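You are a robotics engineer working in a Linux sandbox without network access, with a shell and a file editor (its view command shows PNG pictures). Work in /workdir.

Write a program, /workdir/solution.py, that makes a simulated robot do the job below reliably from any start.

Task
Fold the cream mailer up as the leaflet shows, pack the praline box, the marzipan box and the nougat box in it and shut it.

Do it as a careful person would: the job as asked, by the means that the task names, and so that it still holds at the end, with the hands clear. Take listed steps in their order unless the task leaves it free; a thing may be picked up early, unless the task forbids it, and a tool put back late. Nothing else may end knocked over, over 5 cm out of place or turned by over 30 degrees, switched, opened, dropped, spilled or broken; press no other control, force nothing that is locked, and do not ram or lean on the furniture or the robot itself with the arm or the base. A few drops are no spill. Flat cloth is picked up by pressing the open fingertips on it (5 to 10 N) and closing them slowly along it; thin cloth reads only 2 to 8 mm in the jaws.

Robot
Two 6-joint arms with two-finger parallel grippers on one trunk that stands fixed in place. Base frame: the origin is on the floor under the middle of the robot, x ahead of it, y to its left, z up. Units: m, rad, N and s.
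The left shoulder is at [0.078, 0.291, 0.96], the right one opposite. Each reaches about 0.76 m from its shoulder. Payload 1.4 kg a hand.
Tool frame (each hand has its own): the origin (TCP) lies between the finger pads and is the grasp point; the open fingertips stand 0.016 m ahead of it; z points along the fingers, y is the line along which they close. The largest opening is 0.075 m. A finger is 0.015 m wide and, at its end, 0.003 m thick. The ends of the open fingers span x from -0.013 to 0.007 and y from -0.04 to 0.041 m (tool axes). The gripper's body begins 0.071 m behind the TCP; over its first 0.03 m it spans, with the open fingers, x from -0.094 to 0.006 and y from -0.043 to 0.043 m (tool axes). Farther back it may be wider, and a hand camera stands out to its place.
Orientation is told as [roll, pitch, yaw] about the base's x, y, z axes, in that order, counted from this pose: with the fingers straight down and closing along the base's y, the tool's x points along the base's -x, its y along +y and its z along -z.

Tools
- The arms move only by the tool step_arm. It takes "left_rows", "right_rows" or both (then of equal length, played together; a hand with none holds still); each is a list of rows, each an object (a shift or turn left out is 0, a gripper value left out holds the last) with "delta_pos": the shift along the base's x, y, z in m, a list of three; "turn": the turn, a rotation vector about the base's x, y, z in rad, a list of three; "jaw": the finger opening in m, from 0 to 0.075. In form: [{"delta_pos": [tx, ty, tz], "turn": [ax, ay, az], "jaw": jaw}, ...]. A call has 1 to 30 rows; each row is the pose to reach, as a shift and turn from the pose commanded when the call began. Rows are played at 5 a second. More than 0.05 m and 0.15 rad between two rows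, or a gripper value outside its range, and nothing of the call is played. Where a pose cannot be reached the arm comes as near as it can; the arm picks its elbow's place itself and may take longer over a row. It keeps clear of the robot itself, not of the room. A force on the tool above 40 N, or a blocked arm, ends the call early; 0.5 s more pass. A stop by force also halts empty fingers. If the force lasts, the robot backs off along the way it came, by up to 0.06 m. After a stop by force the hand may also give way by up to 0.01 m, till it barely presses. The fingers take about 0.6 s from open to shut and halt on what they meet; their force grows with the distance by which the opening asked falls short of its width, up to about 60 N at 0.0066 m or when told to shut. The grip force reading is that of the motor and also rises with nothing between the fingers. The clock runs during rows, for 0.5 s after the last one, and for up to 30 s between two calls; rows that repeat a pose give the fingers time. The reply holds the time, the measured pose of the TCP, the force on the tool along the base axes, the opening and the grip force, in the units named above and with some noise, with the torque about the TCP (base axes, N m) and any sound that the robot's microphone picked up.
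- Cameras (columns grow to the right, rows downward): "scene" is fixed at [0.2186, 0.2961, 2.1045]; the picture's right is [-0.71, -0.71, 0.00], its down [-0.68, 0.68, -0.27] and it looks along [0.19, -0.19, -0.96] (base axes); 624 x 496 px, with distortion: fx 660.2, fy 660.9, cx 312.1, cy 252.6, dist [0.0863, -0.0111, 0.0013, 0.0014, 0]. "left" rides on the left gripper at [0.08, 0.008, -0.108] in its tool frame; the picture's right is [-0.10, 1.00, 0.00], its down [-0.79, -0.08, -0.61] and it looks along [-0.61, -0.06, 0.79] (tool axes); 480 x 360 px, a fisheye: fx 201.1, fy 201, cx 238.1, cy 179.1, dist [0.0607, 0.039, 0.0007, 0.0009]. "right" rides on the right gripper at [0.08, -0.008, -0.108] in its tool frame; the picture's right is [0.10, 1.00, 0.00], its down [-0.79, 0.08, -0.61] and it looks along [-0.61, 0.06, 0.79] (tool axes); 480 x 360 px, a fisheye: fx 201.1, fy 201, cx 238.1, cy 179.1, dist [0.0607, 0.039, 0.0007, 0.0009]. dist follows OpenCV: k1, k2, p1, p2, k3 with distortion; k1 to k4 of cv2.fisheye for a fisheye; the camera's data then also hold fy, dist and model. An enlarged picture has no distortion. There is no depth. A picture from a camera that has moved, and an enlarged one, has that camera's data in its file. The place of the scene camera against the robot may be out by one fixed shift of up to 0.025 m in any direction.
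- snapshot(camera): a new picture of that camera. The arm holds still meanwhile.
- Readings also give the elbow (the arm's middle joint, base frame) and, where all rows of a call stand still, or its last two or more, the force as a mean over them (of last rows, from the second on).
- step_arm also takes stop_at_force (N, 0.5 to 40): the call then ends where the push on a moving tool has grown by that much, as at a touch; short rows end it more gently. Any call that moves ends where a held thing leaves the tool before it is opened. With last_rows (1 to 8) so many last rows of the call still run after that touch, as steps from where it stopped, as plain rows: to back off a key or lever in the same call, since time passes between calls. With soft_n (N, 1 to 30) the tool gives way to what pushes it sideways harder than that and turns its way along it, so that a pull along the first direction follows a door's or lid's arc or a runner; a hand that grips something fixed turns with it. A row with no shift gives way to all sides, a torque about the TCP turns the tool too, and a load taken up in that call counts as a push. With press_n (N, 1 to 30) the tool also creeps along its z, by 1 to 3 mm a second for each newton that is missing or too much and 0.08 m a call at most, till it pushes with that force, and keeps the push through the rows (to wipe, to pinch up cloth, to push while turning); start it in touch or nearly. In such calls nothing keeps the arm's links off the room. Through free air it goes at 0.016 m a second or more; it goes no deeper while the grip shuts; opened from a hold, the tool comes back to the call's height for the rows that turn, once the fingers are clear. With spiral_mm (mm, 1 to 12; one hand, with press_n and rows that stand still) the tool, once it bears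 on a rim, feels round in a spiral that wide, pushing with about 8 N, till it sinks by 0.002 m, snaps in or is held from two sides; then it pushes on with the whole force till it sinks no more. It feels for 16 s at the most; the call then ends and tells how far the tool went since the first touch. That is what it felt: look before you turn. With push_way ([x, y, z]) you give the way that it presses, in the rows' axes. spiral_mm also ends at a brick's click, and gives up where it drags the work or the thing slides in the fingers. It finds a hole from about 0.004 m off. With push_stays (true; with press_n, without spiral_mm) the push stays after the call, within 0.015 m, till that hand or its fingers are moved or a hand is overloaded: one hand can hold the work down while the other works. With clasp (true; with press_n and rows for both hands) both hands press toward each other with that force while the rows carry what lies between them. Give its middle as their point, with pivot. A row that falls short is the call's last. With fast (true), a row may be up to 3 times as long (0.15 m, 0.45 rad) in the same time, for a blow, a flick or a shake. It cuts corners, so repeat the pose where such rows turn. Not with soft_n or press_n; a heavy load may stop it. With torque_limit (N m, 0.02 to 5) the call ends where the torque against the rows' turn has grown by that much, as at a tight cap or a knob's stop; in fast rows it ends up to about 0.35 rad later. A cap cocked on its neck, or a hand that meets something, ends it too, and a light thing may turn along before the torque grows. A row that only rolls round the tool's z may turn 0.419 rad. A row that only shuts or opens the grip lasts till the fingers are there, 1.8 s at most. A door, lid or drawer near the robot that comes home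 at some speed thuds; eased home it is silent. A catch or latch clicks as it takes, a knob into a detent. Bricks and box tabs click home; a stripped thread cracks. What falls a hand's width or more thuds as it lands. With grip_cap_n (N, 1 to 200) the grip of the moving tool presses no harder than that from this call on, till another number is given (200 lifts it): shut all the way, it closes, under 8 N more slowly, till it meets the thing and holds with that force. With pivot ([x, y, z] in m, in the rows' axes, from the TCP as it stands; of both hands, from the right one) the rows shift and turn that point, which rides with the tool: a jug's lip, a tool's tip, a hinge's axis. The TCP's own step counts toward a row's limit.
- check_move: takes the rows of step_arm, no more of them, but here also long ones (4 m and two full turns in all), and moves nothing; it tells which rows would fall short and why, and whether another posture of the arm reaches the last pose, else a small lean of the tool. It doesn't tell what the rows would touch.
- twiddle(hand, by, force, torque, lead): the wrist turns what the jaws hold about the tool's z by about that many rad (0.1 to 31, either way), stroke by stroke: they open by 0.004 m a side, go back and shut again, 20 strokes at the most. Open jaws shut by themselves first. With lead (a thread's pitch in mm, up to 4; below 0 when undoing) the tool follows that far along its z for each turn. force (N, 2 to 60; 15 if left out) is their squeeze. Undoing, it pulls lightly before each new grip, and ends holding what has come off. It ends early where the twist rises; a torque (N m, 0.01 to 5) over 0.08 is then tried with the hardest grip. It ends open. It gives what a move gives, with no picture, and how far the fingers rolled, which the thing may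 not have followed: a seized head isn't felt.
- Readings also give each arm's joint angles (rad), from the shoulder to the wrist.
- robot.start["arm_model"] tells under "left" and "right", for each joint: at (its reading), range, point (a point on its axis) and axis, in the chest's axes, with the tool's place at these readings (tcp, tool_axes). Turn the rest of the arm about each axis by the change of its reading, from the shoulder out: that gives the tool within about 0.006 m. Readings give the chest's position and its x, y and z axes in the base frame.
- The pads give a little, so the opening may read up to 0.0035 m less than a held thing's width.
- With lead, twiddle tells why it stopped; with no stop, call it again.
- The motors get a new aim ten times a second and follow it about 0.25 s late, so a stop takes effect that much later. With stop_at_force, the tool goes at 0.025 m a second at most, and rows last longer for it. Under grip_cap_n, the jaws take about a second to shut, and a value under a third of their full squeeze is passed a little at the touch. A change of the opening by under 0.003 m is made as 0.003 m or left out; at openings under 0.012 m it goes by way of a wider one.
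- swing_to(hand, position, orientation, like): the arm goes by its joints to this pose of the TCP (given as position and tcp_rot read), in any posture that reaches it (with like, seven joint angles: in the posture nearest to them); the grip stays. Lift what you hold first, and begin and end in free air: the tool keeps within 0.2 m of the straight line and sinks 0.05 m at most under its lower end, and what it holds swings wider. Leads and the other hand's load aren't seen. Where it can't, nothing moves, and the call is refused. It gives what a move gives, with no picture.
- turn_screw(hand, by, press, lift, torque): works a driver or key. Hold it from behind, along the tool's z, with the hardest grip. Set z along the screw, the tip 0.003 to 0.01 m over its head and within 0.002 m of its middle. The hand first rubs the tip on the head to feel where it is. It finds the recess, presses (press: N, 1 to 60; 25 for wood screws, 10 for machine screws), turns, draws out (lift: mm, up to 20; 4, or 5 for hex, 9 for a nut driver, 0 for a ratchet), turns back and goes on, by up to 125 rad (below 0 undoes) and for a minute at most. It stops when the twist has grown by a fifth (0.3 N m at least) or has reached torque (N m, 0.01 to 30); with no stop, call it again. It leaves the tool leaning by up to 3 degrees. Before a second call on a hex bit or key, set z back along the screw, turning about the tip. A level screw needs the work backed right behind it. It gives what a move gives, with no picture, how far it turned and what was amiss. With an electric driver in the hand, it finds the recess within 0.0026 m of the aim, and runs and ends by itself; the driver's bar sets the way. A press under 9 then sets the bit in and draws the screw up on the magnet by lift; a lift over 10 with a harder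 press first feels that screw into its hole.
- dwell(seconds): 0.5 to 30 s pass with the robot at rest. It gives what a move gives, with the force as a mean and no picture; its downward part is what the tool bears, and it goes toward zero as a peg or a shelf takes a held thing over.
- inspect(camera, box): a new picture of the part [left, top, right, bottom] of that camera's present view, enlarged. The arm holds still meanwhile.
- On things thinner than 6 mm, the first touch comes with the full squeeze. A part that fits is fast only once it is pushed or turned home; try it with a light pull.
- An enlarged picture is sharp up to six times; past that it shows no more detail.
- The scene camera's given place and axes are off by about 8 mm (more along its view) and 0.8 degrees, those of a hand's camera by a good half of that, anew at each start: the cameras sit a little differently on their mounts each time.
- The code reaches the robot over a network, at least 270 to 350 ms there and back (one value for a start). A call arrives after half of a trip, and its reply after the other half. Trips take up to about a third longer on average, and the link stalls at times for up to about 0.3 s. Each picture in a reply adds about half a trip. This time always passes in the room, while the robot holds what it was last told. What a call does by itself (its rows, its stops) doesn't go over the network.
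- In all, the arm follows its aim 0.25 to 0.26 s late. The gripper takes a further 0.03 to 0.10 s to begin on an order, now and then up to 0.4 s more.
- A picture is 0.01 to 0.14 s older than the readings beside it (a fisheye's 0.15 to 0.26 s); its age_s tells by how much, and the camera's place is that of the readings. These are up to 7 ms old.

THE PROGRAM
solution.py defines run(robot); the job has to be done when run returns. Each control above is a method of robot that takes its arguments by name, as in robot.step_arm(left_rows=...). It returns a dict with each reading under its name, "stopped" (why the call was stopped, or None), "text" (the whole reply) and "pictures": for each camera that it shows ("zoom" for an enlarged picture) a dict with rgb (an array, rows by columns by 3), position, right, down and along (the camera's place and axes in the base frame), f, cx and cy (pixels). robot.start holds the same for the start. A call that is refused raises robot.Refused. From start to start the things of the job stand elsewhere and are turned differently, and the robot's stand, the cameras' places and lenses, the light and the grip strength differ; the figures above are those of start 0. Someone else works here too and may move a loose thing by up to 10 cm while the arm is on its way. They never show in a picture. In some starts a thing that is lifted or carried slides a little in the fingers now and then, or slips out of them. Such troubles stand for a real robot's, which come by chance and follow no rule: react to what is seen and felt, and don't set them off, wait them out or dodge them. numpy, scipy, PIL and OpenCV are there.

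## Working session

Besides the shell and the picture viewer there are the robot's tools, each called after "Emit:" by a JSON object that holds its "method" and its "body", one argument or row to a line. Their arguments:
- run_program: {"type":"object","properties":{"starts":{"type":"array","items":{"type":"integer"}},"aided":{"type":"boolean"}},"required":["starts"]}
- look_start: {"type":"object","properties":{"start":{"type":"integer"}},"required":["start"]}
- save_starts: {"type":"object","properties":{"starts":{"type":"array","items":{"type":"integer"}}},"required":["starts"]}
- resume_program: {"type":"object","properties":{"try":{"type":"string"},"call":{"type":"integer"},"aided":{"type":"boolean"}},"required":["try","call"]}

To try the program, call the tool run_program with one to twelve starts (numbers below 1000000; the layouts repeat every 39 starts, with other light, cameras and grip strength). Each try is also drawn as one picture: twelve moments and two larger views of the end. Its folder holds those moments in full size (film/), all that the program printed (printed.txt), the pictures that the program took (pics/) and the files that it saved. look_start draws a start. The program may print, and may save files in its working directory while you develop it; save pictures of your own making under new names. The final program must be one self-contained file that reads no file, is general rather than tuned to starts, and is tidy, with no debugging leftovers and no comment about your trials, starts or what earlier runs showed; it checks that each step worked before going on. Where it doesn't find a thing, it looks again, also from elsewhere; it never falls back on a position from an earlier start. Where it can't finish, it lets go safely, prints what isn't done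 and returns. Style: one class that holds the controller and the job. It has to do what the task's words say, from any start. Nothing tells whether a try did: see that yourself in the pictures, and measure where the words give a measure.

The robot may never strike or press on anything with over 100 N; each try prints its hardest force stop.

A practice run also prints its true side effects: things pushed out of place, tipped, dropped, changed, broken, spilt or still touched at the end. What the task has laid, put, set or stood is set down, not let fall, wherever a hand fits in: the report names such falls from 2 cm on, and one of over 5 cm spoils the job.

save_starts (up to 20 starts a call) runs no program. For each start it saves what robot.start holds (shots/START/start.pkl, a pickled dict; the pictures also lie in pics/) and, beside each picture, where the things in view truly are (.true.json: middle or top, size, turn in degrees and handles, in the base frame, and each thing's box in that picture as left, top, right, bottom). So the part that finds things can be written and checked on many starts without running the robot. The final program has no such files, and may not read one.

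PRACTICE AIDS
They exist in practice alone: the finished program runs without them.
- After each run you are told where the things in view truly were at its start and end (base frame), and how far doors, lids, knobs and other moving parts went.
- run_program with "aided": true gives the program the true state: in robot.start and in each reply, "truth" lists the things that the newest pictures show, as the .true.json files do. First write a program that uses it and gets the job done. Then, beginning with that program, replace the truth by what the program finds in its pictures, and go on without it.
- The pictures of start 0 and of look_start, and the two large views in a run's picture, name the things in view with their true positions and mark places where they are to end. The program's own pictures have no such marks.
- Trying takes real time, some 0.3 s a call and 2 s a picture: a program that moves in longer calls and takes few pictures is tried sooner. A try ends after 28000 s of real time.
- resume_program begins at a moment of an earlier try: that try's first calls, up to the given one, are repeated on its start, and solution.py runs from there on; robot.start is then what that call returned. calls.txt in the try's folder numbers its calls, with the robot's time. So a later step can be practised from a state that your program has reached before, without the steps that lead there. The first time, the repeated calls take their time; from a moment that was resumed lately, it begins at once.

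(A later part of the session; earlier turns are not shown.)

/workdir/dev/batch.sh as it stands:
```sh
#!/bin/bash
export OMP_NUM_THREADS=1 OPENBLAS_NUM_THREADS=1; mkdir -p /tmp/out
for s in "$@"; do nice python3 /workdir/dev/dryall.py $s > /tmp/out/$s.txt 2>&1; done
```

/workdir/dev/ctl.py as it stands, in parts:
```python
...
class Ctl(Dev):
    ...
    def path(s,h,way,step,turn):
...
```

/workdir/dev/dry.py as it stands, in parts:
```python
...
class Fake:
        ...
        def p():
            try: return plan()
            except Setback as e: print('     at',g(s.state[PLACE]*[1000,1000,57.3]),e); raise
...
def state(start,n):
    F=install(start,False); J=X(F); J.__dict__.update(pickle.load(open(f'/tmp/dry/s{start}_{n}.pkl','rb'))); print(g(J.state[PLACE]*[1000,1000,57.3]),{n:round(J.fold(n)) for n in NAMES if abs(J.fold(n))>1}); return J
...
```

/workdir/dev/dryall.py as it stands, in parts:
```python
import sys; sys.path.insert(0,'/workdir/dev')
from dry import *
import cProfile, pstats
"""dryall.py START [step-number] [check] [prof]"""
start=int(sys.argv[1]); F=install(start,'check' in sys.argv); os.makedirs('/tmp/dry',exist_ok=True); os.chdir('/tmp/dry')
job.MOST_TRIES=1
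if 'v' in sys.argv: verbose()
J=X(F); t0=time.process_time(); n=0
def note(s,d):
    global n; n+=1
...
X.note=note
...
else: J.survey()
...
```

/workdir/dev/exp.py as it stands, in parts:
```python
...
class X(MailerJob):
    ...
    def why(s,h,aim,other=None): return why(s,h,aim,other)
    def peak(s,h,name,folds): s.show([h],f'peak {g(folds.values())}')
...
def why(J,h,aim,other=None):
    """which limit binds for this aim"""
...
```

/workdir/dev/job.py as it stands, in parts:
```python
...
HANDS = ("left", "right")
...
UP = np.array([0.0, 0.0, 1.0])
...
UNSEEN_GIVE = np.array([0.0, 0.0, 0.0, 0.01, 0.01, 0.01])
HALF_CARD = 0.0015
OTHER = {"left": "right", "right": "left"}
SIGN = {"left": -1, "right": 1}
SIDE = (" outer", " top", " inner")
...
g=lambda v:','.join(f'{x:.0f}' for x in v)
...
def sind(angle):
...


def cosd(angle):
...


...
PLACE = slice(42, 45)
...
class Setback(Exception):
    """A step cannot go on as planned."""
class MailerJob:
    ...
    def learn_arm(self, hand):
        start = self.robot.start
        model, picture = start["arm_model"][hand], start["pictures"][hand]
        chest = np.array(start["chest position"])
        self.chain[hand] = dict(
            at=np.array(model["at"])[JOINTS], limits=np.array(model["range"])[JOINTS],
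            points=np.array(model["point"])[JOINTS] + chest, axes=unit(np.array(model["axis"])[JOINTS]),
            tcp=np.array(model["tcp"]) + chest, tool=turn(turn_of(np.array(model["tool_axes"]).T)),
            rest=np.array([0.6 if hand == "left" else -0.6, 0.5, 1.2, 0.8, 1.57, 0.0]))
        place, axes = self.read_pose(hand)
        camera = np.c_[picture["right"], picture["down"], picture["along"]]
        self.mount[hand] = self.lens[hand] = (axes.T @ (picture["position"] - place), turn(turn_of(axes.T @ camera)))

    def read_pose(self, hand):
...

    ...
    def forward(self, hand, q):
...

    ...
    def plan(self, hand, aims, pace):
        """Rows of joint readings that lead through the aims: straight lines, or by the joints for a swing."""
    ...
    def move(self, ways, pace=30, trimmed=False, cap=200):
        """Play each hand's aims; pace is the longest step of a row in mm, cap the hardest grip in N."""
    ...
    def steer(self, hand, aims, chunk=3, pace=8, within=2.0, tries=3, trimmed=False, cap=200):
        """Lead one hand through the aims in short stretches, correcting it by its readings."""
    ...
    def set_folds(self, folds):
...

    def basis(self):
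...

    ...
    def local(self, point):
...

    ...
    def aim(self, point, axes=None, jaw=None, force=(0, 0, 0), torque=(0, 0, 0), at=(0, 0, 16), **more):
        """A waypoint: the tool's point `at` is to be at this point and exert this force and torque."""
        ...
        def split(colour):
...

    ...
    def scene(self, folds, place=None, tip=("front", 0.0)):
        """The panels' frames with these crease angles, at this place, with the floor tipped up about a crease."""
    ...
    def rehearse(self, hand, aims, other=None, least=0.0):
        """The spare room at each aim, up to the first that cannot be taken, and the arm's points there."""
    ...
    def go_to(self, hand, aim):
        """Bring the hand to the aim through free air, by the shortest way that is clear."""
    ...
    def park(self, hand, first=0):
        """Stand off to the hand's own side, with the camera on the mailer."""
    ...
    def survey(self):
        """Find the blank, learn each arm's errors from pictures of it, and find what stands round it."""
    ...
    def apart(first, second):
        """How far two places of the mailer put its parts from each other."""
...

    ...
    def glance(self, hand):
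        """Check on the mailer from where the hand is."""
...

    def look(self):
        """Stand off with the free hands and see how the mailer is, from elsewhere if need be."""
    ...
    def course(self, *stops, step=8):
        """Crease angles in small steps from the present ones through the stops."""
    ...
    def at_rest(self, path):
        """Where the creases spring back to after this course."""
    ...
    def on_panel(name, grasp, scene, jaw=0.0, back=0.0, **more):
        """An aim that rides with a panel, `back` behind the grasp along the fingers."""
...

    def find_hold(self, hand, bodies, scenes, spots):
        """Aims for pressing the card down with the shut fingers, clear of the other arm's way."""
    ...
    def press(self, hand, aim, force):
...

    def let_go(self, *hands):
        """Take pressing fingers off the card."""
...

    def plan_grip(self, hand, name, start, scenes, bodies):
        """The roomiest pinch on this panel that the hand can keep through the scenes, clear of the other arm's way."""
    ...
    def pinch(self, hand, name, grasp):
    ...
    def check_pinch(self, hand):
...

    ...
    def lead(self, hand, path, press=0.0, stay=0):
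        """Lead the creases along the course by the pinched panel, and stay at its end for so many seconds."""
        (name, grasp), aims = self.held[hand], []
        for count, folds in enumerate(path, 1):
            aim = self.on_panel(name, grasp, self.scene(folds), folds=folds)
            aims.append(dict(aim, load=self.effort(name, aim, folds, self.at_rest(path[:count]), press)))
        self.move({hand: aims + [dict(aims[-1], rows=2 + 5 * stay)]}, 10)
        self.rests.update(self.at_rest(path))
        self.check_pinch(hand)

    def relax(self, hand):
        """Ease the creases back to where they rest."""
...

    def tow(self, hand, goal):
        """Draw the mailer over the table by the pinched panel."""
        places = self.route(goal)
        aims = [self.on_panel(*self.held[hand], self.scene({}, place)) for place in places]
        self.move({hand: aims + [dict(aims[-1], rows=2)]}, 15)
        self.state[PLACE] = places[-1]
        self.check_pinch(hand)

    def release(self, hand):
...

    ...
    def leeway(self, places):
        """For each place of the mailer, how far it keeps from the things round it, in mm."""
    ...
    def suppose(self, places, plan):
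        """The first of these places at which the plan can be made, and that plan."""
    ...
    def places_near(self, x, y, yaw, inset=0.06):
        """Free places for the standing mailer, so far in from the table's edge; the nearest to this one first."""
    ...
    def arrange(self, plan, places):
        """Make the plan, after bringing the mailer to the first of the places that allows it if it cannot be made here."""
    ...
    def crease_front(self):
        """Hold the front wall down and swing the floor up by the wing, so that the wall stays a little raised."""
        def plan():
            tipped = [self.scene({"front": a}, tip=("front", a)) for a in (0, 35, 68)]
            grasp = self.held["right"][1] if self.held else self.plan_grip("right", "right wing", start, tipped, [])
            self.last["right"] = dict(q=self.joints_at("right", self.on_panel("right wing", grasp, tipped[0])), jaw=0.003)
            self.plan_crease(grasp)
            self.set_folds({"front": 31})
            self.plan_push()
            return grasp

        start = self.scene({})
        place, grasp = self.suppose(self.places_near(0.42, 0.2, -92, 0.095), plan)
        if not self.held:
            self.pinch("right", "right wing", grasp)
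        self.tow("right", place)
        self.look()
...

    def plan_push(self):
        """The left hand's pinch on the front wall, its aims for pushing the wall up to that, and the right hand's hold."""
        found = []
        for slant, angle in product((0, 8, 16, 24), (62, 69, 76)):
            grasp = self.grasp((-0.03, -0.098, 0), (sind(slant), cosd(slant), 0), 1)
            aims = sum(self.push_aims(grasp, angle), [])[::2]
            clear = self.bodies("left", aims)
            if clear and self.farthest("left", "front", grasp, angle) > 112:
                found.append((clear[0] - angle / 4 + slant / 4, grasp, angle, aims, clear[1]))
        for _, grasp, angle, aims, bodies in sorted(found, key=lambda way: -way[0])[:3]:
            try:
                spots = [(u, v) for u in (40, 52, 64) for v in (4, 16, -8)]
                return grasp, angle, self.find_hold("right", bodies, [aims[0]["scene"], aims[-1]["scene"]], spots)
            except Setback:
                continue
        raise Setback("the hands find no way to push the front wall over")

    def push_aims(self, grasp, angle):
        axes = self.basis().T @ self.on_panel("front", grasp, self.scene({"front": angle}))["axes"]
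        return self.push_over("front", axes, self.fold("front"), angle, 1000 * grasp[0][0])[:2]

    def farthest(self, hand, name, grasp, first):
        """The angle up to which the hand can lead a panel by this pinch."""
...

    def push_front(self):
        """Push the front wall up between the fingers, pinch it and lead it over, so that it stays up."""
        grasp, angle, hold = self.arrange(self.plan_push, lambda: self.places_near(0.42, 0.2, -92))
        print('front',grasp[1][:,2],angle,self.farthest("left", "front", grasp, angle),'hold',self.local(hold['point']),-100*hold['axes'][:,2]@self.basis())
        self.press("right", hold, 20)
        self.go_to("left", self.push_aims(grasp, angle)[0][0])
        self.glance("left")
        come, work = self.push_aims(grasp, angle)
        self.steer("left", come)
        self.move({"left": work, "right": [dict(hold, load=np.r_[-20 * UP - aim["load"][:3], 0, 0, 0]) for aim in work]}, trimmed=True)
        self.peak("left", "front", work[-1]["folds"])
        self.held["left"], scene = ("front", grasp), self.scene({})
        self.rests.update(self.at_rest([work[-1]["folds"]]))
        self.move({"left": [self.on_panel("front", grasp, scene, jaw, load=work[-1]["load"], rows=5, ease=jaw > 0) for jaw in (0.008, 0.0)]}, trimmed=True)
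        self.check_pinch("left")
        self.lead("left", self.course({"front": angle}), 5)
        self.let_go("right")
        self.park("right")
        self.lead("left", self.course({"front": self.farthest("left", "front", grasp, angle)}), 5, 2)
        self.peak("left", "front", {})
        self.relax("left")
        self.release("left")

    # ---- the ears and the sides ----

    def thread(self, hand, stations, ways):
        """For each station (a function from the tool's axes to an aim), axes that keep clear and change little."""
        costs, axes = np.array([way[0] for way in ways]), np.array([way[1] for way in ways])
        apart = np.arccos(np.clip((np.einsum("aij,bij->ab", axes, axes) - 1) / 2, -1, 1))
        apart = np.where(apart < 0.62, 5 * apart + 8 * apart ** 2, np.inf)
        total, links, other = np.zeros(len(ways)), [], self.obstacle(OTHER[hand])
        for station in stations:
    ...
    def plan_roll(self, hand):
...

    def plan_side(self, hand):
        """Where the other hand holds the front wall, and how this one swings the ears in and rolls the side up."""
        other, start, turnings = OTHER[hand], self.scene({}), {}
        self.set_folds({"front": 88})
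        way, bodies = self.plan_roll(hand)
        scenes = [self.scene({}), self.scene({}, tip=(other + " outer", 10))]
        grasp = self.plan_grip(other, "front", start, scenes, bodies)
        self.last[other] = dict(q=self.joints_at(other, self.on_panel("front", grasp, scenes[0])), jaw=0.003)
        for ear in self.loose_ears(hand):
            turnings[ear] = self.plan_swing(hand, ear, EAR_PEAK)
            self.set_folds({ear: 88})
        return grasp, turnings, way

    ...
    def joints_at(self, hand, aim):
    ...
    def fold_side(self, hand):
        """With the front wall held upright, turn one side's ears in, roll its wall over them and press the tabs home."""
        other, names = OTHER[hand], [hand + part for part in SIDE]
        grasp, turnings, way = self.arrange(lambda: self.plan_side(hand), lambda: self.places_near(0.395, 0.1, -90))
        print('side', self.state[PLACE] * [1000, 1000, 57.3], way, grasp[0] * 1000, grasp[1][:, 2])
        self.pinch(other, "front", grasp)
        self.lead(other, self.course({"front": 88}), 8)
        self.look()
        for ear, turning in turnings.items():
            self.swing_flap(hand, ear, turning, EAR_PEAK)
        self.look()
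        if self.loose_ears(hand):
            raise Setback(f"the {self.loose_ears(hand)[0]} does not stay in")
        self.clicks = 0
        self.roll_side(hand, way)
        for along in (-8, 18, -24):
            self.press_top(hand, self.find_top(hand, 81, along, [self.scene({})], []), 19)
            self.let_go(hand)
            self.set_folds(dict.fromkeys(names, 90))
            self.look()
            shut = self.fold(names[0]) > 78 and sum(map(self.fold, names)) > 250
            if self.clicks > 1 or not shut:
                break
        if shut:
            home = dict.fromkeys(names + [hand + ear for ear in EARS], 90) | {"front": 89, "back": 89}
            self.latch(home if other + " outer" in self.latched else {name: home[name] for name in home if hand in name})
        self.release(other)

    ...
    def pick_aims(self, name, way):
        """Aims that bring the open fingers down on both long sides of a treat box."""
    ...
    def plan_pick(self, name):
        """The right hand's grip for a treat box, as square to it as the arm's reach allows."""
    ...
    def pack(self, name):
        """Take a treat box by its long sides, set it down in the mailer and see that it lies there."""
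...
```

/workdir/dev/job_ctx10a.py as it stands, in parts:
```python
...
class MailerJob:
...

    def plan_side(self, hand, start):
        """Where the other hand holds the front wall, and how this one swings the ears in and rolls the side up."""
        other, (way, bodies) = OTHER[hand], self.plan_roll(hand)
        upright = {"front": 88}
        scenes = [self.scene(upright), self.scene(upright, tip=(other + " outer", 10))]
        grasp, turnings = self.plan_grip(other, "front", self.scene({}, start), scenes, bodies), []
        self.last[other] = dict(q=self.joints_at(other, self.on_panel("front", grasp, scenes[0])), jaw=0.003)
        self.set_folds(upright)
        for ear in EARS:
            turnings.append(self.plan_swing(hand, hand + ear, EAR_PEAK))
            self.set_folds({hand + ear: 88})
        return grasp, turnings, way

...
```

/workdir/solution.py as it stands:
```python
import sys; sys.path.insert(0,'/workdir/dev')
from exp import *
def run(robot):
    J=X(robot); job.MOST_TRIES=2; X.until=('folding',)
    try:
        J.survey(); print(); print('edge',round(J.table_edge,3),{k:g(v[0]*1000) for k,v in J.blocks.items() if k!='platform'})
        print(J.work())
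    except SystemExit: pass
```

```bash
cd /workdir; export OMP_NUM_THREADS=1; python3 - <<'E'
import re
s=open('dev/job.py').read()
a=s.index('    def plan_push(self):'); b=s.index('    def push_aims(')
s=s[:a]+'''    def plan_push(self):
        """A hand, its pinch on the front wall, the angle to which it pushes the wall up for that, and the other hand's hold."""
        for hand in HANDS:
            s, found = SIGN[hand], []
            for slant, angle, side in product((0, 8, 16, 24, 32), (62, 69, 76), {1, -s}):
                grasp = self.grasp((s * 0.03, -0.098, 0), (-s * sind(slant), cosd(slant), 0), side)
                aims = sum(self.push_aims(grasp, angle), [])[::2]
                clear = self.bodies(hand, aims)
                if clear and self.farthest(hand, "front", grasp, angle) > 112:
                    found.append((clear[0] - angle / 4 + min(slant, 48 - slant) / 4, grasp, angle, aims, clear[1]))
            for _, grasp, angle, aims, bodies in sorted(found, key=lambda way: -way[0])[:3]:
                try:
                    spots = [(-s * u, v) for u in (40, 52, 64) for v in (4, 16, -8)]
                    return hand, grasp, angle, self.find_hold(OTHER[hand], bodies, [aims[0]["scene"], aims[-1]["scene"]], spots)
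                except Setback:
                    continue
        raise Setback("the hands find no way to push the front wall over")

'''+s[b:]
a=s.index('    def push_front(self):'); b=s.index('    # ---- the ears and the sides')
s=s[:a]+'''    def push_front(self):
        """Push the front wall up between the fingers, pinch it and lead it over, so that it stays up."""
        hand, grasp, angle, hold = self.arrange(self.plan_push, lambda: self.places_near(0.42, 0.2, -92))
        other = OTHER[hand]
        print('front',hand,grasp[1][:,2],angle,self.farthest(hand, "front", grasp, angle),'hold',self.local(hold['point']),-100*hold['axes'][:,2]@self.basis())
        self.press(other, hold, 20)
        self.go_to(hand, self.push_aims(grasp, angle)[0][0])
        self.glance(hand)
        come, work = self.push_aims(grasp, angle)
        self.steer(hand, come)
        self.move({hand: work, other: [dict(hold, load=np.r_[-20 * UP - aim["load"][:3], 0, 0, 0]) for aim in work]}, trimmed=True)
        self.peak(hand, "front", work[-1]["folds"])
        self.held[hand], scene = ("front", grasp), self.scene({})
        self.rests.update(self.at_rest([work[-1]["folds"]]))
        self.move({hand: [self.on_panel("front", grasp, scene, jaw, load=work[-1]["load"], rows=5, ease=jaw > 0) for jaw in (0.008, 0.0)]}, trimmed=True)
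        self.check_pinch(hand)
        self.lead(hand, self.course({"front": angle}), 5)
        self.let_go(other)
        self.park(other)
        self.lead(hand, self.course({"front": self.farthest(hand, "front", grasp, angle)}), 5, 2)
        self.peak(hand, "front", {})
        self.relax(hand)
        self.release(hand)

'''+s[b:]
open('dev/job.py','w').write(s)
E
cat > /tmp/t.py <<'E'
import sys; sys.path.insert(0,'/workdir/dev')
from dry import *
J=state(int(sys.argv[1]),3)
J.set_folds({'front':31})
for h in HANDS: J.last[h]=dict(J.last[h],q=J.chain[h]['rest']*[1.6,1,1,1,1,1])
for x,y,yaw in product((.38,.40,.42),(.26,.28),(-112,-102,-92,-82)):
    P=np.array([x,y,np.radians(yaw)]); lw=J.leeway(P[None])[0]
    if lw<12: continue
    J.state[PLACE]=P; n=0
    try: r=J.plan_push(); ok=f'OK {r[0]} {g(r[1][1][:,2]*100)} {g(r[1][1][:,0]*100)} {r[2]} '+g(J.local(r[3]['point']))
    except Setback: ok='no'
    print(g(P*[1000,1000,57.3]),f'lee{lw:.0f}',ok,end=' | ')
E
python3 /tmp/t.py 22
```

```text
315,220,-105 {'back': 91, 'lid': -31, 'right back ear': -38, 'right wing': -2, 'left back ear': -38}
380,260,-112 lee26 OK right -53,85,0 85,53,-0 76 -64,-8,4 | 380,260,-102 lee22 no | 380,260,-92 lee24 no | 380,260,-82 lee21 no | 380,280,-112 lee46 no | 380,280,-102 lee42 no | 380,280,-92 lee44 no | 380,280,-82 lee41 no | 400,260,-112 lee26 no | 400,260,-102 lee22 no | 400,260,-92 lee24 no | 400,260,-82 lee21 no | 400,280,-112 lee46 no | 400,280,-102 lee42 no | 400,280,-92 lee44 no | 400,280,-82 lee41 no | 420,260,-112 lee26 no | 420,260,-102 lee22 no | 420,260,-92 lee24 no | 420,260,-82 lee21 no | 420,280,-112 lee46 no | 420,280,-102 lee42 no | 420,280,-92 lee44 no | 420,280,-82 lee41 no | 
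```

```bash
cd /workdir; export OMP_NUM_THREADS=1; cat > /tmp/t.py <<'E'
import sys; sys.path.insert(0,'/workdir/dev')
from dry import *
J=state(int(sys.argv[1]),3)
J.set_folds({'front':31})
for h in HANDS: J.last[h]=dict(J.last[h],q=J.chain[h]['rest']*[1.6,1,1,1,1,1])
for x,y,yaw in ((.42,.26,-92),(.42,.26,-72),(.44,.26,-112),(.39,.26,-100)):
  P=np.array([x,y,np.radians(yaw)]); J.state[PLACE]=P; print(x,y,yaw)
  for hand in HANDS:
    s=SIGN[hand]
    for side in (1,-1):
      o=[]
      for slant,angle in product((-24,-12,0,12,24,36),(62,76)):
        grasp = J.grasp((s * 0.03, -0.098, 0), (-s * sind(slant), cosd(slant), 0), side)
        aims = sum(J.push_aims(grasp, angle), [])[::2]
        sp=J.rehearse(hand,aims)[0]
        o.append(f"{slant}/{angle}:{'ok' if len(sp)==len(aims) else J.why(hand,aims[len(sp)]).split()[0][:7]},{J.farthest(hand,'front',grasp,angle)}")
      print(' ',hand,side,*o)
E
python3 /tmp/t.py 22
```

```text
315,220,-105 {'back': 91, 'lid': -31, 'right back ear': -38, 'right wing': -2, 'left back ear': -38}
0.42 0.26 -92
  left 1 -24/62:ok,110 -24/76:ok,112 -12/62:ok,110 -12/76:ok,112 0/62:joint2=,110 0/76:ok,112 12/62:joint2=,110 12/76:ok,112 24/62:ok,110 24/76:ok,112 36/62:joint5=,110 36/76:joint5=,112
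  left -1 -24/62:joint2=,110 -24/76:ok,112 -12/62:joint2=,110 -12/76:ok,112 0/62:joint2=,110 0/76:ok,112 12/62:ok,110 12/76:ok,112 24/62:ok,62 24/76:ok,76 36/62:left,62 36/76:left,76
  right 1 -24/62:joint2=,62 -24/76:joint5=,76 -12/62:joint2=,62 -12/76:joint5=,76 0/62:joint5=,62 0/76:joint5=,76 12/62:joint5=,62 12/76:joint5=,76 24/62:joint5=,62 24/76:joint5=,76 36/62:joint5=,62 36/76:joint5=,76
  right -1 -24/62:joint2=,62 -24/76:joint3=,76 -12/62:joint2=,62 -12/76:joint2=,76 0/62:joint2=,62 0/76:joint2=,76 12/62:joint2=,62 12/76:joint2=,76 24/62:ok,80 24/76:ok,76 36/62:ok,98 36/76:ok,94
0.42 0.26 -72
  left 1 -24/62:ok,110 -24/76:ok,112 -12/62:ok,110 -12/76:ok,118 0/62:ok,110 0/76:ok,112 12/62:ok,110 12/76:ok,112 24/62:joint2=,110 24/76:ok,112 36/62:joint2=,122 36/76:ok,112
  left -1 -24/62:joint5=,62 -24/76:joint5=,76 -12/62:joint5=,62 -12/76:joint5=,76 0/62:joint2=,110 0/76:ok,112 12/62:joint2=,122 12/76:ok,112 24/62:joint2=,62 24/76:ok,76 36/62:joint2=,62 36/76:left,76
  right 1 -24/62:joint5=,62 -24/76:joint5=,76 -12/62:joint5=,62 -12/76:joint5=,76 0/62:joint5=,62 0/76:joint5=,76 12/62:joint5=,62 12/76:joint5=,76 24/62:joint5=,62 24/76:joint5=,76 36/62:joint5=,62 36/76:joint5=,76
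  right -1 -24/62:joint2=,62 -24/76:joint2=,76 -12/62:joint2=,62 -12/76:joint2=,76 0/62:joint2=,62 0/76:joint2=,76 12/62:ok,68 12/76:joint2=,76 24/62:ok,80 24/76:ok,82 36/62:ok,86 36/76:ok,88
0.44 0.26 -112
  left 1 -24/62:ok,110 -24/76:ok,112 -12/62:ok,110 -12/76:ok,112 0/62:joint5=,110 0/76:ok,112 12/62:joint5=,62 12/76:joint5=,76 24/62:joint5=,62 24/76:joint5=,76 36/62:joint5=,62 36/76:joint5=,76
  left -1 -24/62:ok,110 -24/76:ok,112 -12/62:ok,110 -12/76:ok,112 0/62:ok,110 0/76:ok,118 12/62:ok,110 12/76:ok,112 24/62:ok,62 24/76:ok,76 36/62:left,62 36/76:left,76
  right 1 -24/62:joint2=,62 -24/76:joint5=,76 -12/62:joint2=,62 -12/76:joint5=,76 0/62:joint2=,62 0/76:joint5=,76 12/62:joint5=,62 12/76:joint5=,76 24/62:joint5=,62 24/76:joint5=,76 36/62:joint5=,62 36/76:joint5=,76
  right -1 -24/62:joint3=,62 -24/76:joint3=,76 -12/62:joint3=,62 -12/76:joint3=,76 0/62:joint2=,62 0/76:joint2=,76 12/62:joint2=,62 12/76:joint2=,76 24/62:joint2=,62 24/76:joint2=,76 36/62:ok,98 36/76:ok,100
0.39 0.26 -100
  left 1 -24/62:joint2=,110 -24/76:ok,112 -12/62:joint2=,110 -12/76:ok,112 0/62:joint2=,110 0/76:ok,112 12/62:joint2=,110 12/76:ok,112 24/62:joint5=,62 24/76:joint5=,118 36/62:joint5=,62 36/76:joint5=,76
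  left -1 -24/62:joint2=,110 -24/76:ok,112 -12/62:joint2=,110 -12/76:ok,112 0/62:joint2=,110 0/76:ok,118 12/62:ok,116 12/76:ok,118 24/62:ok,62 24/76:ok,76 36/62:left,62 36/76:left,76
  right 1 -24/62:joint3=,62 -24/76:joint5=,76 -12/62:joint3=,62 -12/76:joint5=,76 0/62:joint5=,62 0/76:joint5=,76 12/62:joint5=,62 12/76:joint5=,76 24/62:joint5=,62 24/76:joint5=,76 36/62:joint5=,62 36/76:joint5=,76
  right -1 -24/62:joint2=,62 -24/76:joint3=,76 -12/62:joint3=,62 -12/76:joint2=,76 0/62:joint2=,62 0/76:joint2=,76 12/62:joint2=,62 12/76:joint2=,76 24/62:ok,80 24/76:ok,82 36/62:ok,110 36/76:ok,112
```

```bash
cd /workdir; export OMP_NUM_THREADS=1; python3 - <<'E'
s=open('dev/job.py').read()
a=s.index('    def plan_push(self):'); b=s.index('    def push_aims(')
s=s[:a]+'''    def plan_push(self):
        """The left hand's pinch on the front wall, the angle to which it pushes the wall up for that, and the right hand's hold."""
        found = []
        for slant, angle in product((-12, 0, 8, 16, 24), (62, 69, 76)):
            grasp = self.grasp((-0.03, -0.098, 0), (sind(slant), cosd(slant), 0), 1)
            aims = sum(self.push_aims(grasp, angle), [])[::2]
            clear = self.bodies("left", aims)
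            if clear and (last := self.farthest("left", "front", grasp, angle)) > 108:
                found.append((clear[0] + (slant - angle) / 4 + min(last, 118) / 2, grasp, angle, aims, clear[1]))
        for _, grasp, angle, aims, bodies in sorted(found, key=lambda way: -way[0])[:3]:
            try:
                spots = [(u, v) for u in (40, 52, 64) for v in (4, 16, -8)]
                return grasp, angle, self.find_hold("right", bodies, [aims[0]["scene"], aims[-1]["scene"]], spots)
            except Setback:
                continue
        raise Setback("the hands find no way to push the front wall over")

'''+s[b:]
a=s.index('    def push_front(self):'); b=s.index('    # ---- the ears and the sides')
t=s[a:b].replace('hand, grasp, angle, hold =','grasp, angle, hold =').replace('        other = OTHER[hand]\n','').replace("'front',hand,","'front',")
import re
t=re.sub(r'\bhand\b','"left"',t); t=re.sub(r'\bother\b','"right"',t)
s=s[:a]+t+s[b:]
s=s.replace('''        self.move({hand: aims + [dict(aims[-1], rows=2 + 5 * stay)]}, 10)
        self.rests.update(self.at_rest(path))''','''        self.steer(hand, aims, 4, 10, within=4, tries=stay)
        if stay:
            self.move({hand: [dict(aims[-1], rows=5 * stay)]}, trimmed=True)
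        self.rests.update(self.at_rest(path))''')
open('dev/job.py','w').write(s)
E
sed -n '/def push_front/,/the ears and the sides/p' dev/job.py; (timeout 300 python3 dev/dryall.py 22 3 v | tail -n 32 | cut -c1-150) & (timeout 200 python3 - <<'E'
import sys; sys.path.insert(0,'/workdir/dev')
from dry import *
J=state(6,6)
import traceback
try: J.pack('praline box')
except Setback: traceback.print_exc()
print(J.blocks['praline box'])
E
); wait
```

```text
    def push_front(self):
        """Push the front wall up between the fingers, pinch it and lead it over, so that it stays up."""
        grasp, angle, hold = self.arrange(self.plan_push, lambda: self.places_near(0.42, 0.2, -92))
        print('front',grasp[1][:,2],angle,self.farthest("left", "front", grasp, angle),'hold',self.local(hold['point']),-100*hold['axes'][:,2]@self.basis())
        self.press("right", hold, 20)
        self.go_to("left", self.push_aims(grasp, angle)[0][0])
        self.glance("left")
        come, work = self.push_aims(grasp, angle)
        self.steer("left", come)
        self.move({"left": work, "right": [dict(hold, load=np.r_[-20 * UP - aim["load"][:3], 0, 0, 0]) for aim in work]}, trimmed=True)
        self.peak("left", "front", work[-1]["folds"])
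        self.held["left"], scene = ("front", grasp), self.scene({})
        self.rests.update(self.at_rest([work[-1]["folds"]]))
        self.move({"left": [self.on_panel("front", grasp, scene, jaw, load=work[-1]["load"], rows=5, ease=jaw > 0) for jaw in (0.008, 0.0)]}, trimmed=True)
        self.check_pinch("left")
        self.lead("left", self.course({"front": angle}), 5)
        self.let_go("right")
        self.park("right")
        self.lead("left", self.course({"front": self.farthest("left", "front", grasp, angle)}), 5, 2)
        self.peak("left", "front", {})
        self.relax("left")
        self.release("left")

    # ---- the ears and the sides ----
395,100,-90 {'front': 89, 'back': 89, 'lid': -31, 'right front ear': 90, 'right back ear': 90, 'right outer': 90, 'right top': 90, 'right inner': 90, 'right wing': -2, 'left front ear': 90, 'left back ear': 90, 'left outer': 90, 'left top': 90, 'left inner': 90}
praline box (180, 27, 0, 0) 15
== 3 creasing the front wall sim 0 cpu 0 at 315,220,-105
crease [420. 280. -92.] 75.0 [-65. -82.   4.] [-19.9 -49.6  84.5]
== 4 raising the front wall sim 58 cpu 2 at 420,280,-92
front [0.3 1.  0. ] 76 112 hold [64. -8.  4.] [ 53.3 -32.3  78.2]
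== 5 folding the right side sim 112 cpu 3 at 420,280,-92
     at 420,280,-92 the right hand cannot roll its side up
     at 395,260,-90 the left hand cannot take the front
     at 370,260,-90 the left hand cannot take the front
     at 420,260,-90 the right hand cannot roll its side up
     at 395,260,-100 the right hand cannot roll its side up
     at 395,260,-80 the right hand cannot roll its side up
     at 345,180,-110 the right hand cannot roll its side up
     at 370,260,-100 the right hand cannot roll its side up
     at 370,260,-80 the left hand cannot take the front
     at 420,260,-100 the right hand cannot roll its side up
     at 420,260,-80 the right hand cannot roll its side up
     at 345,260,-90 the left hand cannot take the front
     at 345,220,-110 the right hand cannot roll its side up
     at 395,260,-110 the right hand cannot roll its side up
     at 345,260,-100 the right hand cannot roll its side up
Setback in folding the right side: the hands find no place where they can work on the mailer.
LEFT: folding the right side sim 116 cpu 7Traceback (most recent call last):
  File "/workdir/dev/job.py", line 2040, in carry
    self.move({"right": [dict(near, jaw=0.0), dict(over, jaw=0.0)]}, 12)
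    ~~~~~~~~~^^^^^^^^^^^^^^^^^^^^^^^^^^^^^^^^^^^^^^^^^^^^^^^^^^^^^^^^^^^
  File "/workdir/dev/job.py", line 391, in move
    plans = {hand: self.plan(hand, aims, pace) for hand, aims in ways.items()}
                   ~~~~~~~~~^^^^^^^^^^^^^^^^^^
  File "/workdir/dev/job.py", line 357, in plan
    q = self.reach(hand, start + (end - start) * part - rot @ at, rot, rows[-1]["q"])
  File "/workdir/dev/job.py", line 366, in reach
    raise Setback(f"the {hand} hand cannot reach {np.round(place, 3)} {np.round(q, 2)}")
job.Setback: the right hand cannot reach [ 0.6 -0.3  0.8] [-0.1  1.4  0.2  1.2  1.3 -0.6]

During handling of the above exception, another exception occurred:

Traceback (most recent call last):
  File "<stdin>", line 5, in <module>
  File "/workdir/dev/job.py", line 2023, in pack
    self.carry(name, way, lean)
    ~~~~~~~~~~^^^^^^^^^^^^^^^^^
  File "/workdir/dev/job.py", line 2056, in carry
    self.move({"right": [dict(on, rows=5), near, over]}, 10, True)
    ~~~~~~~~~^^^^^^^^^^^^^^^^^^^^^^^^^^^^^^^^^^^^^^^^^^^^^^^^^^^^^
  File "/workdir/dev/job.py", line 391, in move
    plans = {hand: self.plan(hand, aims, pace) for hand, aims in ways.items()}
                   ~~~~~~~~~^^^^^^^^^^^^^^^^^^
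  File "/workdir/dev/job.py", line 357, in plan
    q = self.reach(hand, start + (end - start) * part - rot @ at, rot, rows[-1]["q"])
  File "/workdir/dev/job.py", line 366, in reach
    raise Setback(f"the {hand} hand cannot reach {np.round(place, 3)} {np.round(q, 2)}")
job.Setback: the right hand cannot reach [ 0.6 -0.3  0.8] [-0.1  1.4  0.2  1.2  1.3 -0.6]
Traceback (most recent call last):
  File "<stdin>", line 7, in <module>
KeyError: 'praline box'
```

```bash
cd /workdir; export OMP_NUM_THREADS=1; cat > /tmp/t.py <<'E'
import sys; sys.path.insert(0,'/workdir/dev')
from dry import *
np.set_printoptions(precision=3)
J=state(6,6)
print(J.chain['right']['limits'].T)
for e in (0,0.1,.2,.3,.4,.5,.6,.8):
    q=np.array([-.1,1.4,e,1.2,1.3,-.6]); p=J.forward('right',q)[2]; print(e,round(np.linalg.norm(p[3]-p[1]),4),end=' ')
print(J.blocks['praline box'])
way=J.plan_pick('praline box')
for a in J.pick_aims('praline box',way): print(J.joints_at('right',a))
E
python3 /tmp/t.py; cat > /tmp/t2.py <<'E'
import sys; sys.path.insert(0,'/workdir/dev')
from dry import *
J=state(22,5)
J.set_folds({'front':60})
for x,y,yaw in product((.36,.38,.40,.42),(.18,.2,.22,.24,.26),(-130,-120,-110,-100,-90,-80,-70,-60,-50)):
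    P=np.array([x,y,np.radians(yaw)]); J.state[PLACE]=P; J.set_folds({'front':60}); lw=J.leeway(P[None])[0]
    if lw<12: continue
    start=J.scene({}); J.set_folds({'front':88}); r='ok'
    try: way,bodies=J.plan_roll('right')
    except Setback: r='noroll'; continue
    scenes = [J.scene({}), J.scene({}, tip=("left outer", 10))]
    try: J.plan_grip('left','front',start,scenes,bodies)
    except Setback:
        r='nogrip'
        try: J.plan_grip('left','front',scenes[0],scenes,bodies); r='grip88'
        except Setback: pass
    print(g(P*[1000,1000,57.3]),f'lee{lw:.0f}',r,end=' | ')
E
python3 /tmp/t2.py
```

```text
395,100,-90 {'front': 89, 'back': 89, 'lid': -31, 'right front ear': 90, 'right back ear': 90, 'right outer': 90, 'right top': 90, 'right inner': 90, 'right wing': -2, 'left front ear': 90, 'left back ear': 90, 'left outer': 90, 'left top': 90, 'left inner': 90}
[[-2.583 -1.536  0.035 -1.536  0.035 -2.059]
 [ 3.019  2.059  3.054  1.536  3.107  2.059]]
0 0.5124 0.1 0.5149 0.2 0.5161 0.3 0.5159 0.4 0.5145 0.5 0.5118 0.6 0.5078 0.8 0.4961 (array([ 0.659, -0.315,  0.739]), np.float64(2.129301687433082), array([0.02 , 0.037, 0.009]))
420,280,-92 {'front': 61, 'back': 91, 'lid': -31, 'right back ear': -38, 'right wing': -2, 'left back ear': -38}
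360,240,-60 lee13 grip88 | 360,240,-50 lee19 nogrip | 360,260,-90 lee25 nogrip | 360,260,-80 lee21 grip88 | 360,260,-70 lee24 grip88 | 360,260,-60 lee33 grip88 | 360,260,-50 lee19 nogrip | 380,240,-60 lee13 grip88 | 380,260,-90 lee25 grip88 | 380,260,-80 lee21 grip88 | 380,260,-60 lee33 grip88 | 400,240,-60 lee13 grip88 | 420,240,-60 lee13 grip88 | Traceback (most recent call last):
  File "/tmp/t.py", line 10, in <module>
    for a in J.pick_aims('praline box',way): print(J.joints_at('right',a))
                                                   ~~~~~~~~~~~^^^^^^^^^^^
  File "/workdir/dev/job.py", line 1834, in joints_at
    return self.reach(hand, aim["point"] - aim["axes"] @ aim["at"], aim["axes"], self.chain[hand]["rest"])
           ~~~~~~~~~~^^^^^^^^^^^^^^^^^^^^^^^^^^^^^^^^^^^^^^^^^^^^^^^^^^^^^^^^^^^^^^^^^^^^^^^^^^^^^^^^^^^^^
  File "/workdir/dev/job.py", line 366, in reach
    raise Setback(f"the {hand} hand cannot reach {np.round(place, 3)} {np.round(q, 2)}")
job.Setback: the right hand cannot reach [ 0.641 -0.326  0.839] [-0.08  1.37  0.19  1.19  1.3  -0.59]
```

```bash
cd /workdir; export OMP_NUM_THREADS=1; python3 - <<'E'
s=open('dev/job.py').read()
def rep(a,b,n=1):
    global s
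    assert s.count(a)>=1,a
    s=s.replace(a,b) if n==0 else s.replace(a,b,n)
rep('''        place, axes = self.read_pose(hand)
        camera = np.c_''','''        self.chain[hand]["limits"][2, 0] = STRAIGHT_ELBOW
        place, axes = self.read_pose(hand)
        camera = np.c_''')
rep('HALF_CARD = 0.0015\n','STRAIGHT_ELBOW = 0.25\nHALF_CARD = 0.0015\n')
rep('''    def plan_side(self, hand):
        """Where the other hand holds the front wall, and how this one swings the ears in and rolls the side up."""
        other, start, turnings = OTHER[hand], self.scene({}), {}
''','''    def plan_side(self, hand, start):
        """Where the other hand takes the front wall as it stands at the start, and how this one swings the ears in and rolls the side up."""
        other, turnings = OTHER[hand], {}
''')
rep('''        other, names = OTHER[hand], [hand + part for part in SIDE]
        grasp, turnings, way = self.arrange(lambda: self.plan_side(hand), lambda: self.places_near(0.395, 0.1, -90))
        print('side', self.state[PLACE] * [1000, 1000, 57.3], way, grasp[0] * 1000, grasp[1][:, 2])
        self.pinch(other, "front", grasp)
        self.lead(other, self.course({"front": 88}), 8)
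        self.look()
''','''        def plan():
            start = self.scene({})
            return self.suppose([self.state[PLACE].copy(), *self.places_near(0.395, 0.1, -90)], lambda: self.plan_side(hand, start))

        other, names = OTHER[hand], [hand + part for part in SIDE]
        place, (grasp, turnings, way) = self.arrange(plan, lambda: self.places_near(0.41, 0.14, -90))
        print('side', place * [1000, 1000, 57.3], way, grasp[0] * 1000, grasp[1][:, 2])
        self.pinch(other, "front", grasp)
        if self.apart(place, self.state[PLACE]) > 0.008:
            self.lead(other, self.course({"front": 88}), 1)
            self.tow(other, place)
        self.lead(other, self.course({"front": 88}), 8)
        self.look()
''')
rep('''        aims = [self.on_panel(*self.held[hand], self.scene({}, place)) for place in places]
        self.move({hand: aims + [dict(aims[-1], rows=2)]}, 15)
''','''        aims = [self.on_panel(*self.held[hand], self.scene({}, place), load=self.last[hand]["load"]) for place in places]
        self.move({hand: aims + [dict(aims[-1], rows=2)]}, 15)
''')
open('dev/job.py','w').write(s)
E
pkill -f batch.sh; pkill -f dryall; (timeout 400 python3 dev/dryall.py 22 5 v | tail -n 32 | cut -c1-150) & (timeout 400 python3 dev/dryall.py 6 4 check| tail -n 42 | cut -c1-190); wait
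```

```text
     at 420,260,-90 the right hand cannot roll its side up
     at 395,260,-100 the right hand cannot roll its side up
     at 395,260,-80 the right hand cannot roll its side up
     at 345,180,-110 the right hand cannot roll its side up
     at 370,260,-100 the right hand cannot roll its side up
     at 370,260,-80 the left hand cannot take the front
     at 420,260,-100 the right hand cannot roll its side up
     at 420,260,-80 the right hand cannot roll its side up
     at 345,260,-90 the left hand cannot take the front
     at 345,220,-110 the right hand cannot roll its side up
     at 395,260,-110 the right hand cannot roll its side up
     at 345,260,-100 the right hand cannot roll its side up
     at 420,280,-92 the hands find no place where they can work on the mailer
     at 410,260,-90 the right hand cannot roll its side up
     at 410,260,-90 the right hand cannot roll its side up
side [395. 260. -90.] (-5, -29) [-61.5 -99.4   0. ] [0.4 0.9 0. ]
== 6 folding the left side sim 180 cpu 13 at 395,260,-90
side [395. 260. -90.] (-5, -29) [  26.2 -106.     0. ] [-0.8  0.6  0. ]
== 7 packing the praline box sim 321 cpu 18 at 395,260,-90
     at 395,260,-90 the hand cannot set the praline box down in the mailer
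praline box (12, 34, 0, 0) 15
== 8 packing the marzipan box sim 396 cpu 19 at 380,130,-90
marzipan box (0, 27, 0, 0) -12
== 9 packing the nougat box sim 446 cpu 19 at 380,130,-90
nougat box (0, 27, 0, 0) 0
== 10 folding the tuck sim 496 cpu 20 at 380,130,-90
flaps lid -18 [ 68. 161.   0.] [-1.  -0.2  0. ]
== 11 folding the right wing sim 583 cpu 25 at 380,130,-90
flaps tuck -29.000000000000004 [ -1.4 270.4   0. ] [ 0.9 -0.5  0. ]
== 12 shutting the lid sim 641 cpu 29 at 380,130,-90
shut left (-30, -90, -8)
LEFT: None sim 698 cpu 29
== 4 folding the right side sim 0 cpu 0 at 420,200,-102
   bring:1381 tow:1313 (9 rows) left~right front ear -1@7
side [410. 140. -90.] (-15, -15) [ -51.3 -103.9    0. ] [0.7 0.7 0. ]
   rolled:95 roll_side:1789 (5 rows) left~left front ear -1@5
   rolled:95 roll_side:1793 (5 rows) left~left front ear -0@1
== 5 folding the left side sim 170 cpu 22 at 410,140,-90
side [410. 140. -90.] (-15, -15) [  26.2 -106.     0. ] [-0.8  0.6  0. ]
== 6 packing the praline box sim 310 cpu 33 at 410,140,-90
praline box (180, 27, 0, 0) 15
Setback in packing the praline box: the right hand cannot reach [ 0.6 -0.3  0.8] [-0.1  1.4  0.2  1.2  1.3 -0.6].
LEFT: packing the praline box sim 356 cpu 35
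```

```bash
cd /workdir; cat > solution.py <<'E'
import sys; sys.path.insert(0,'/workdir/dev')
from exp import *
import traceback
def run(robot):
    sys.stdout=open('out.txt','w',buffering=1)
    J=X(robot); job.MOST_TRIES=2
    try:
        J.survey(); print(); print('edge',round(J.table_edge,3),{k[:3]:g(v[0]*1000) for k,v in J.blocks.items() if k!='platform'})
        print('LEFT',J.work())
    except SystemExit: pass
    except Exception: traceback.print_exc(file=sys.stdout)
E
rm -f /tmp/out/*; (nohup dev/batch.sh 6 2 22 27 29 30 31 32 33 34 35 36 37 38 26 >/dev/null 2>&1 &)
```

```text
(no output)
```

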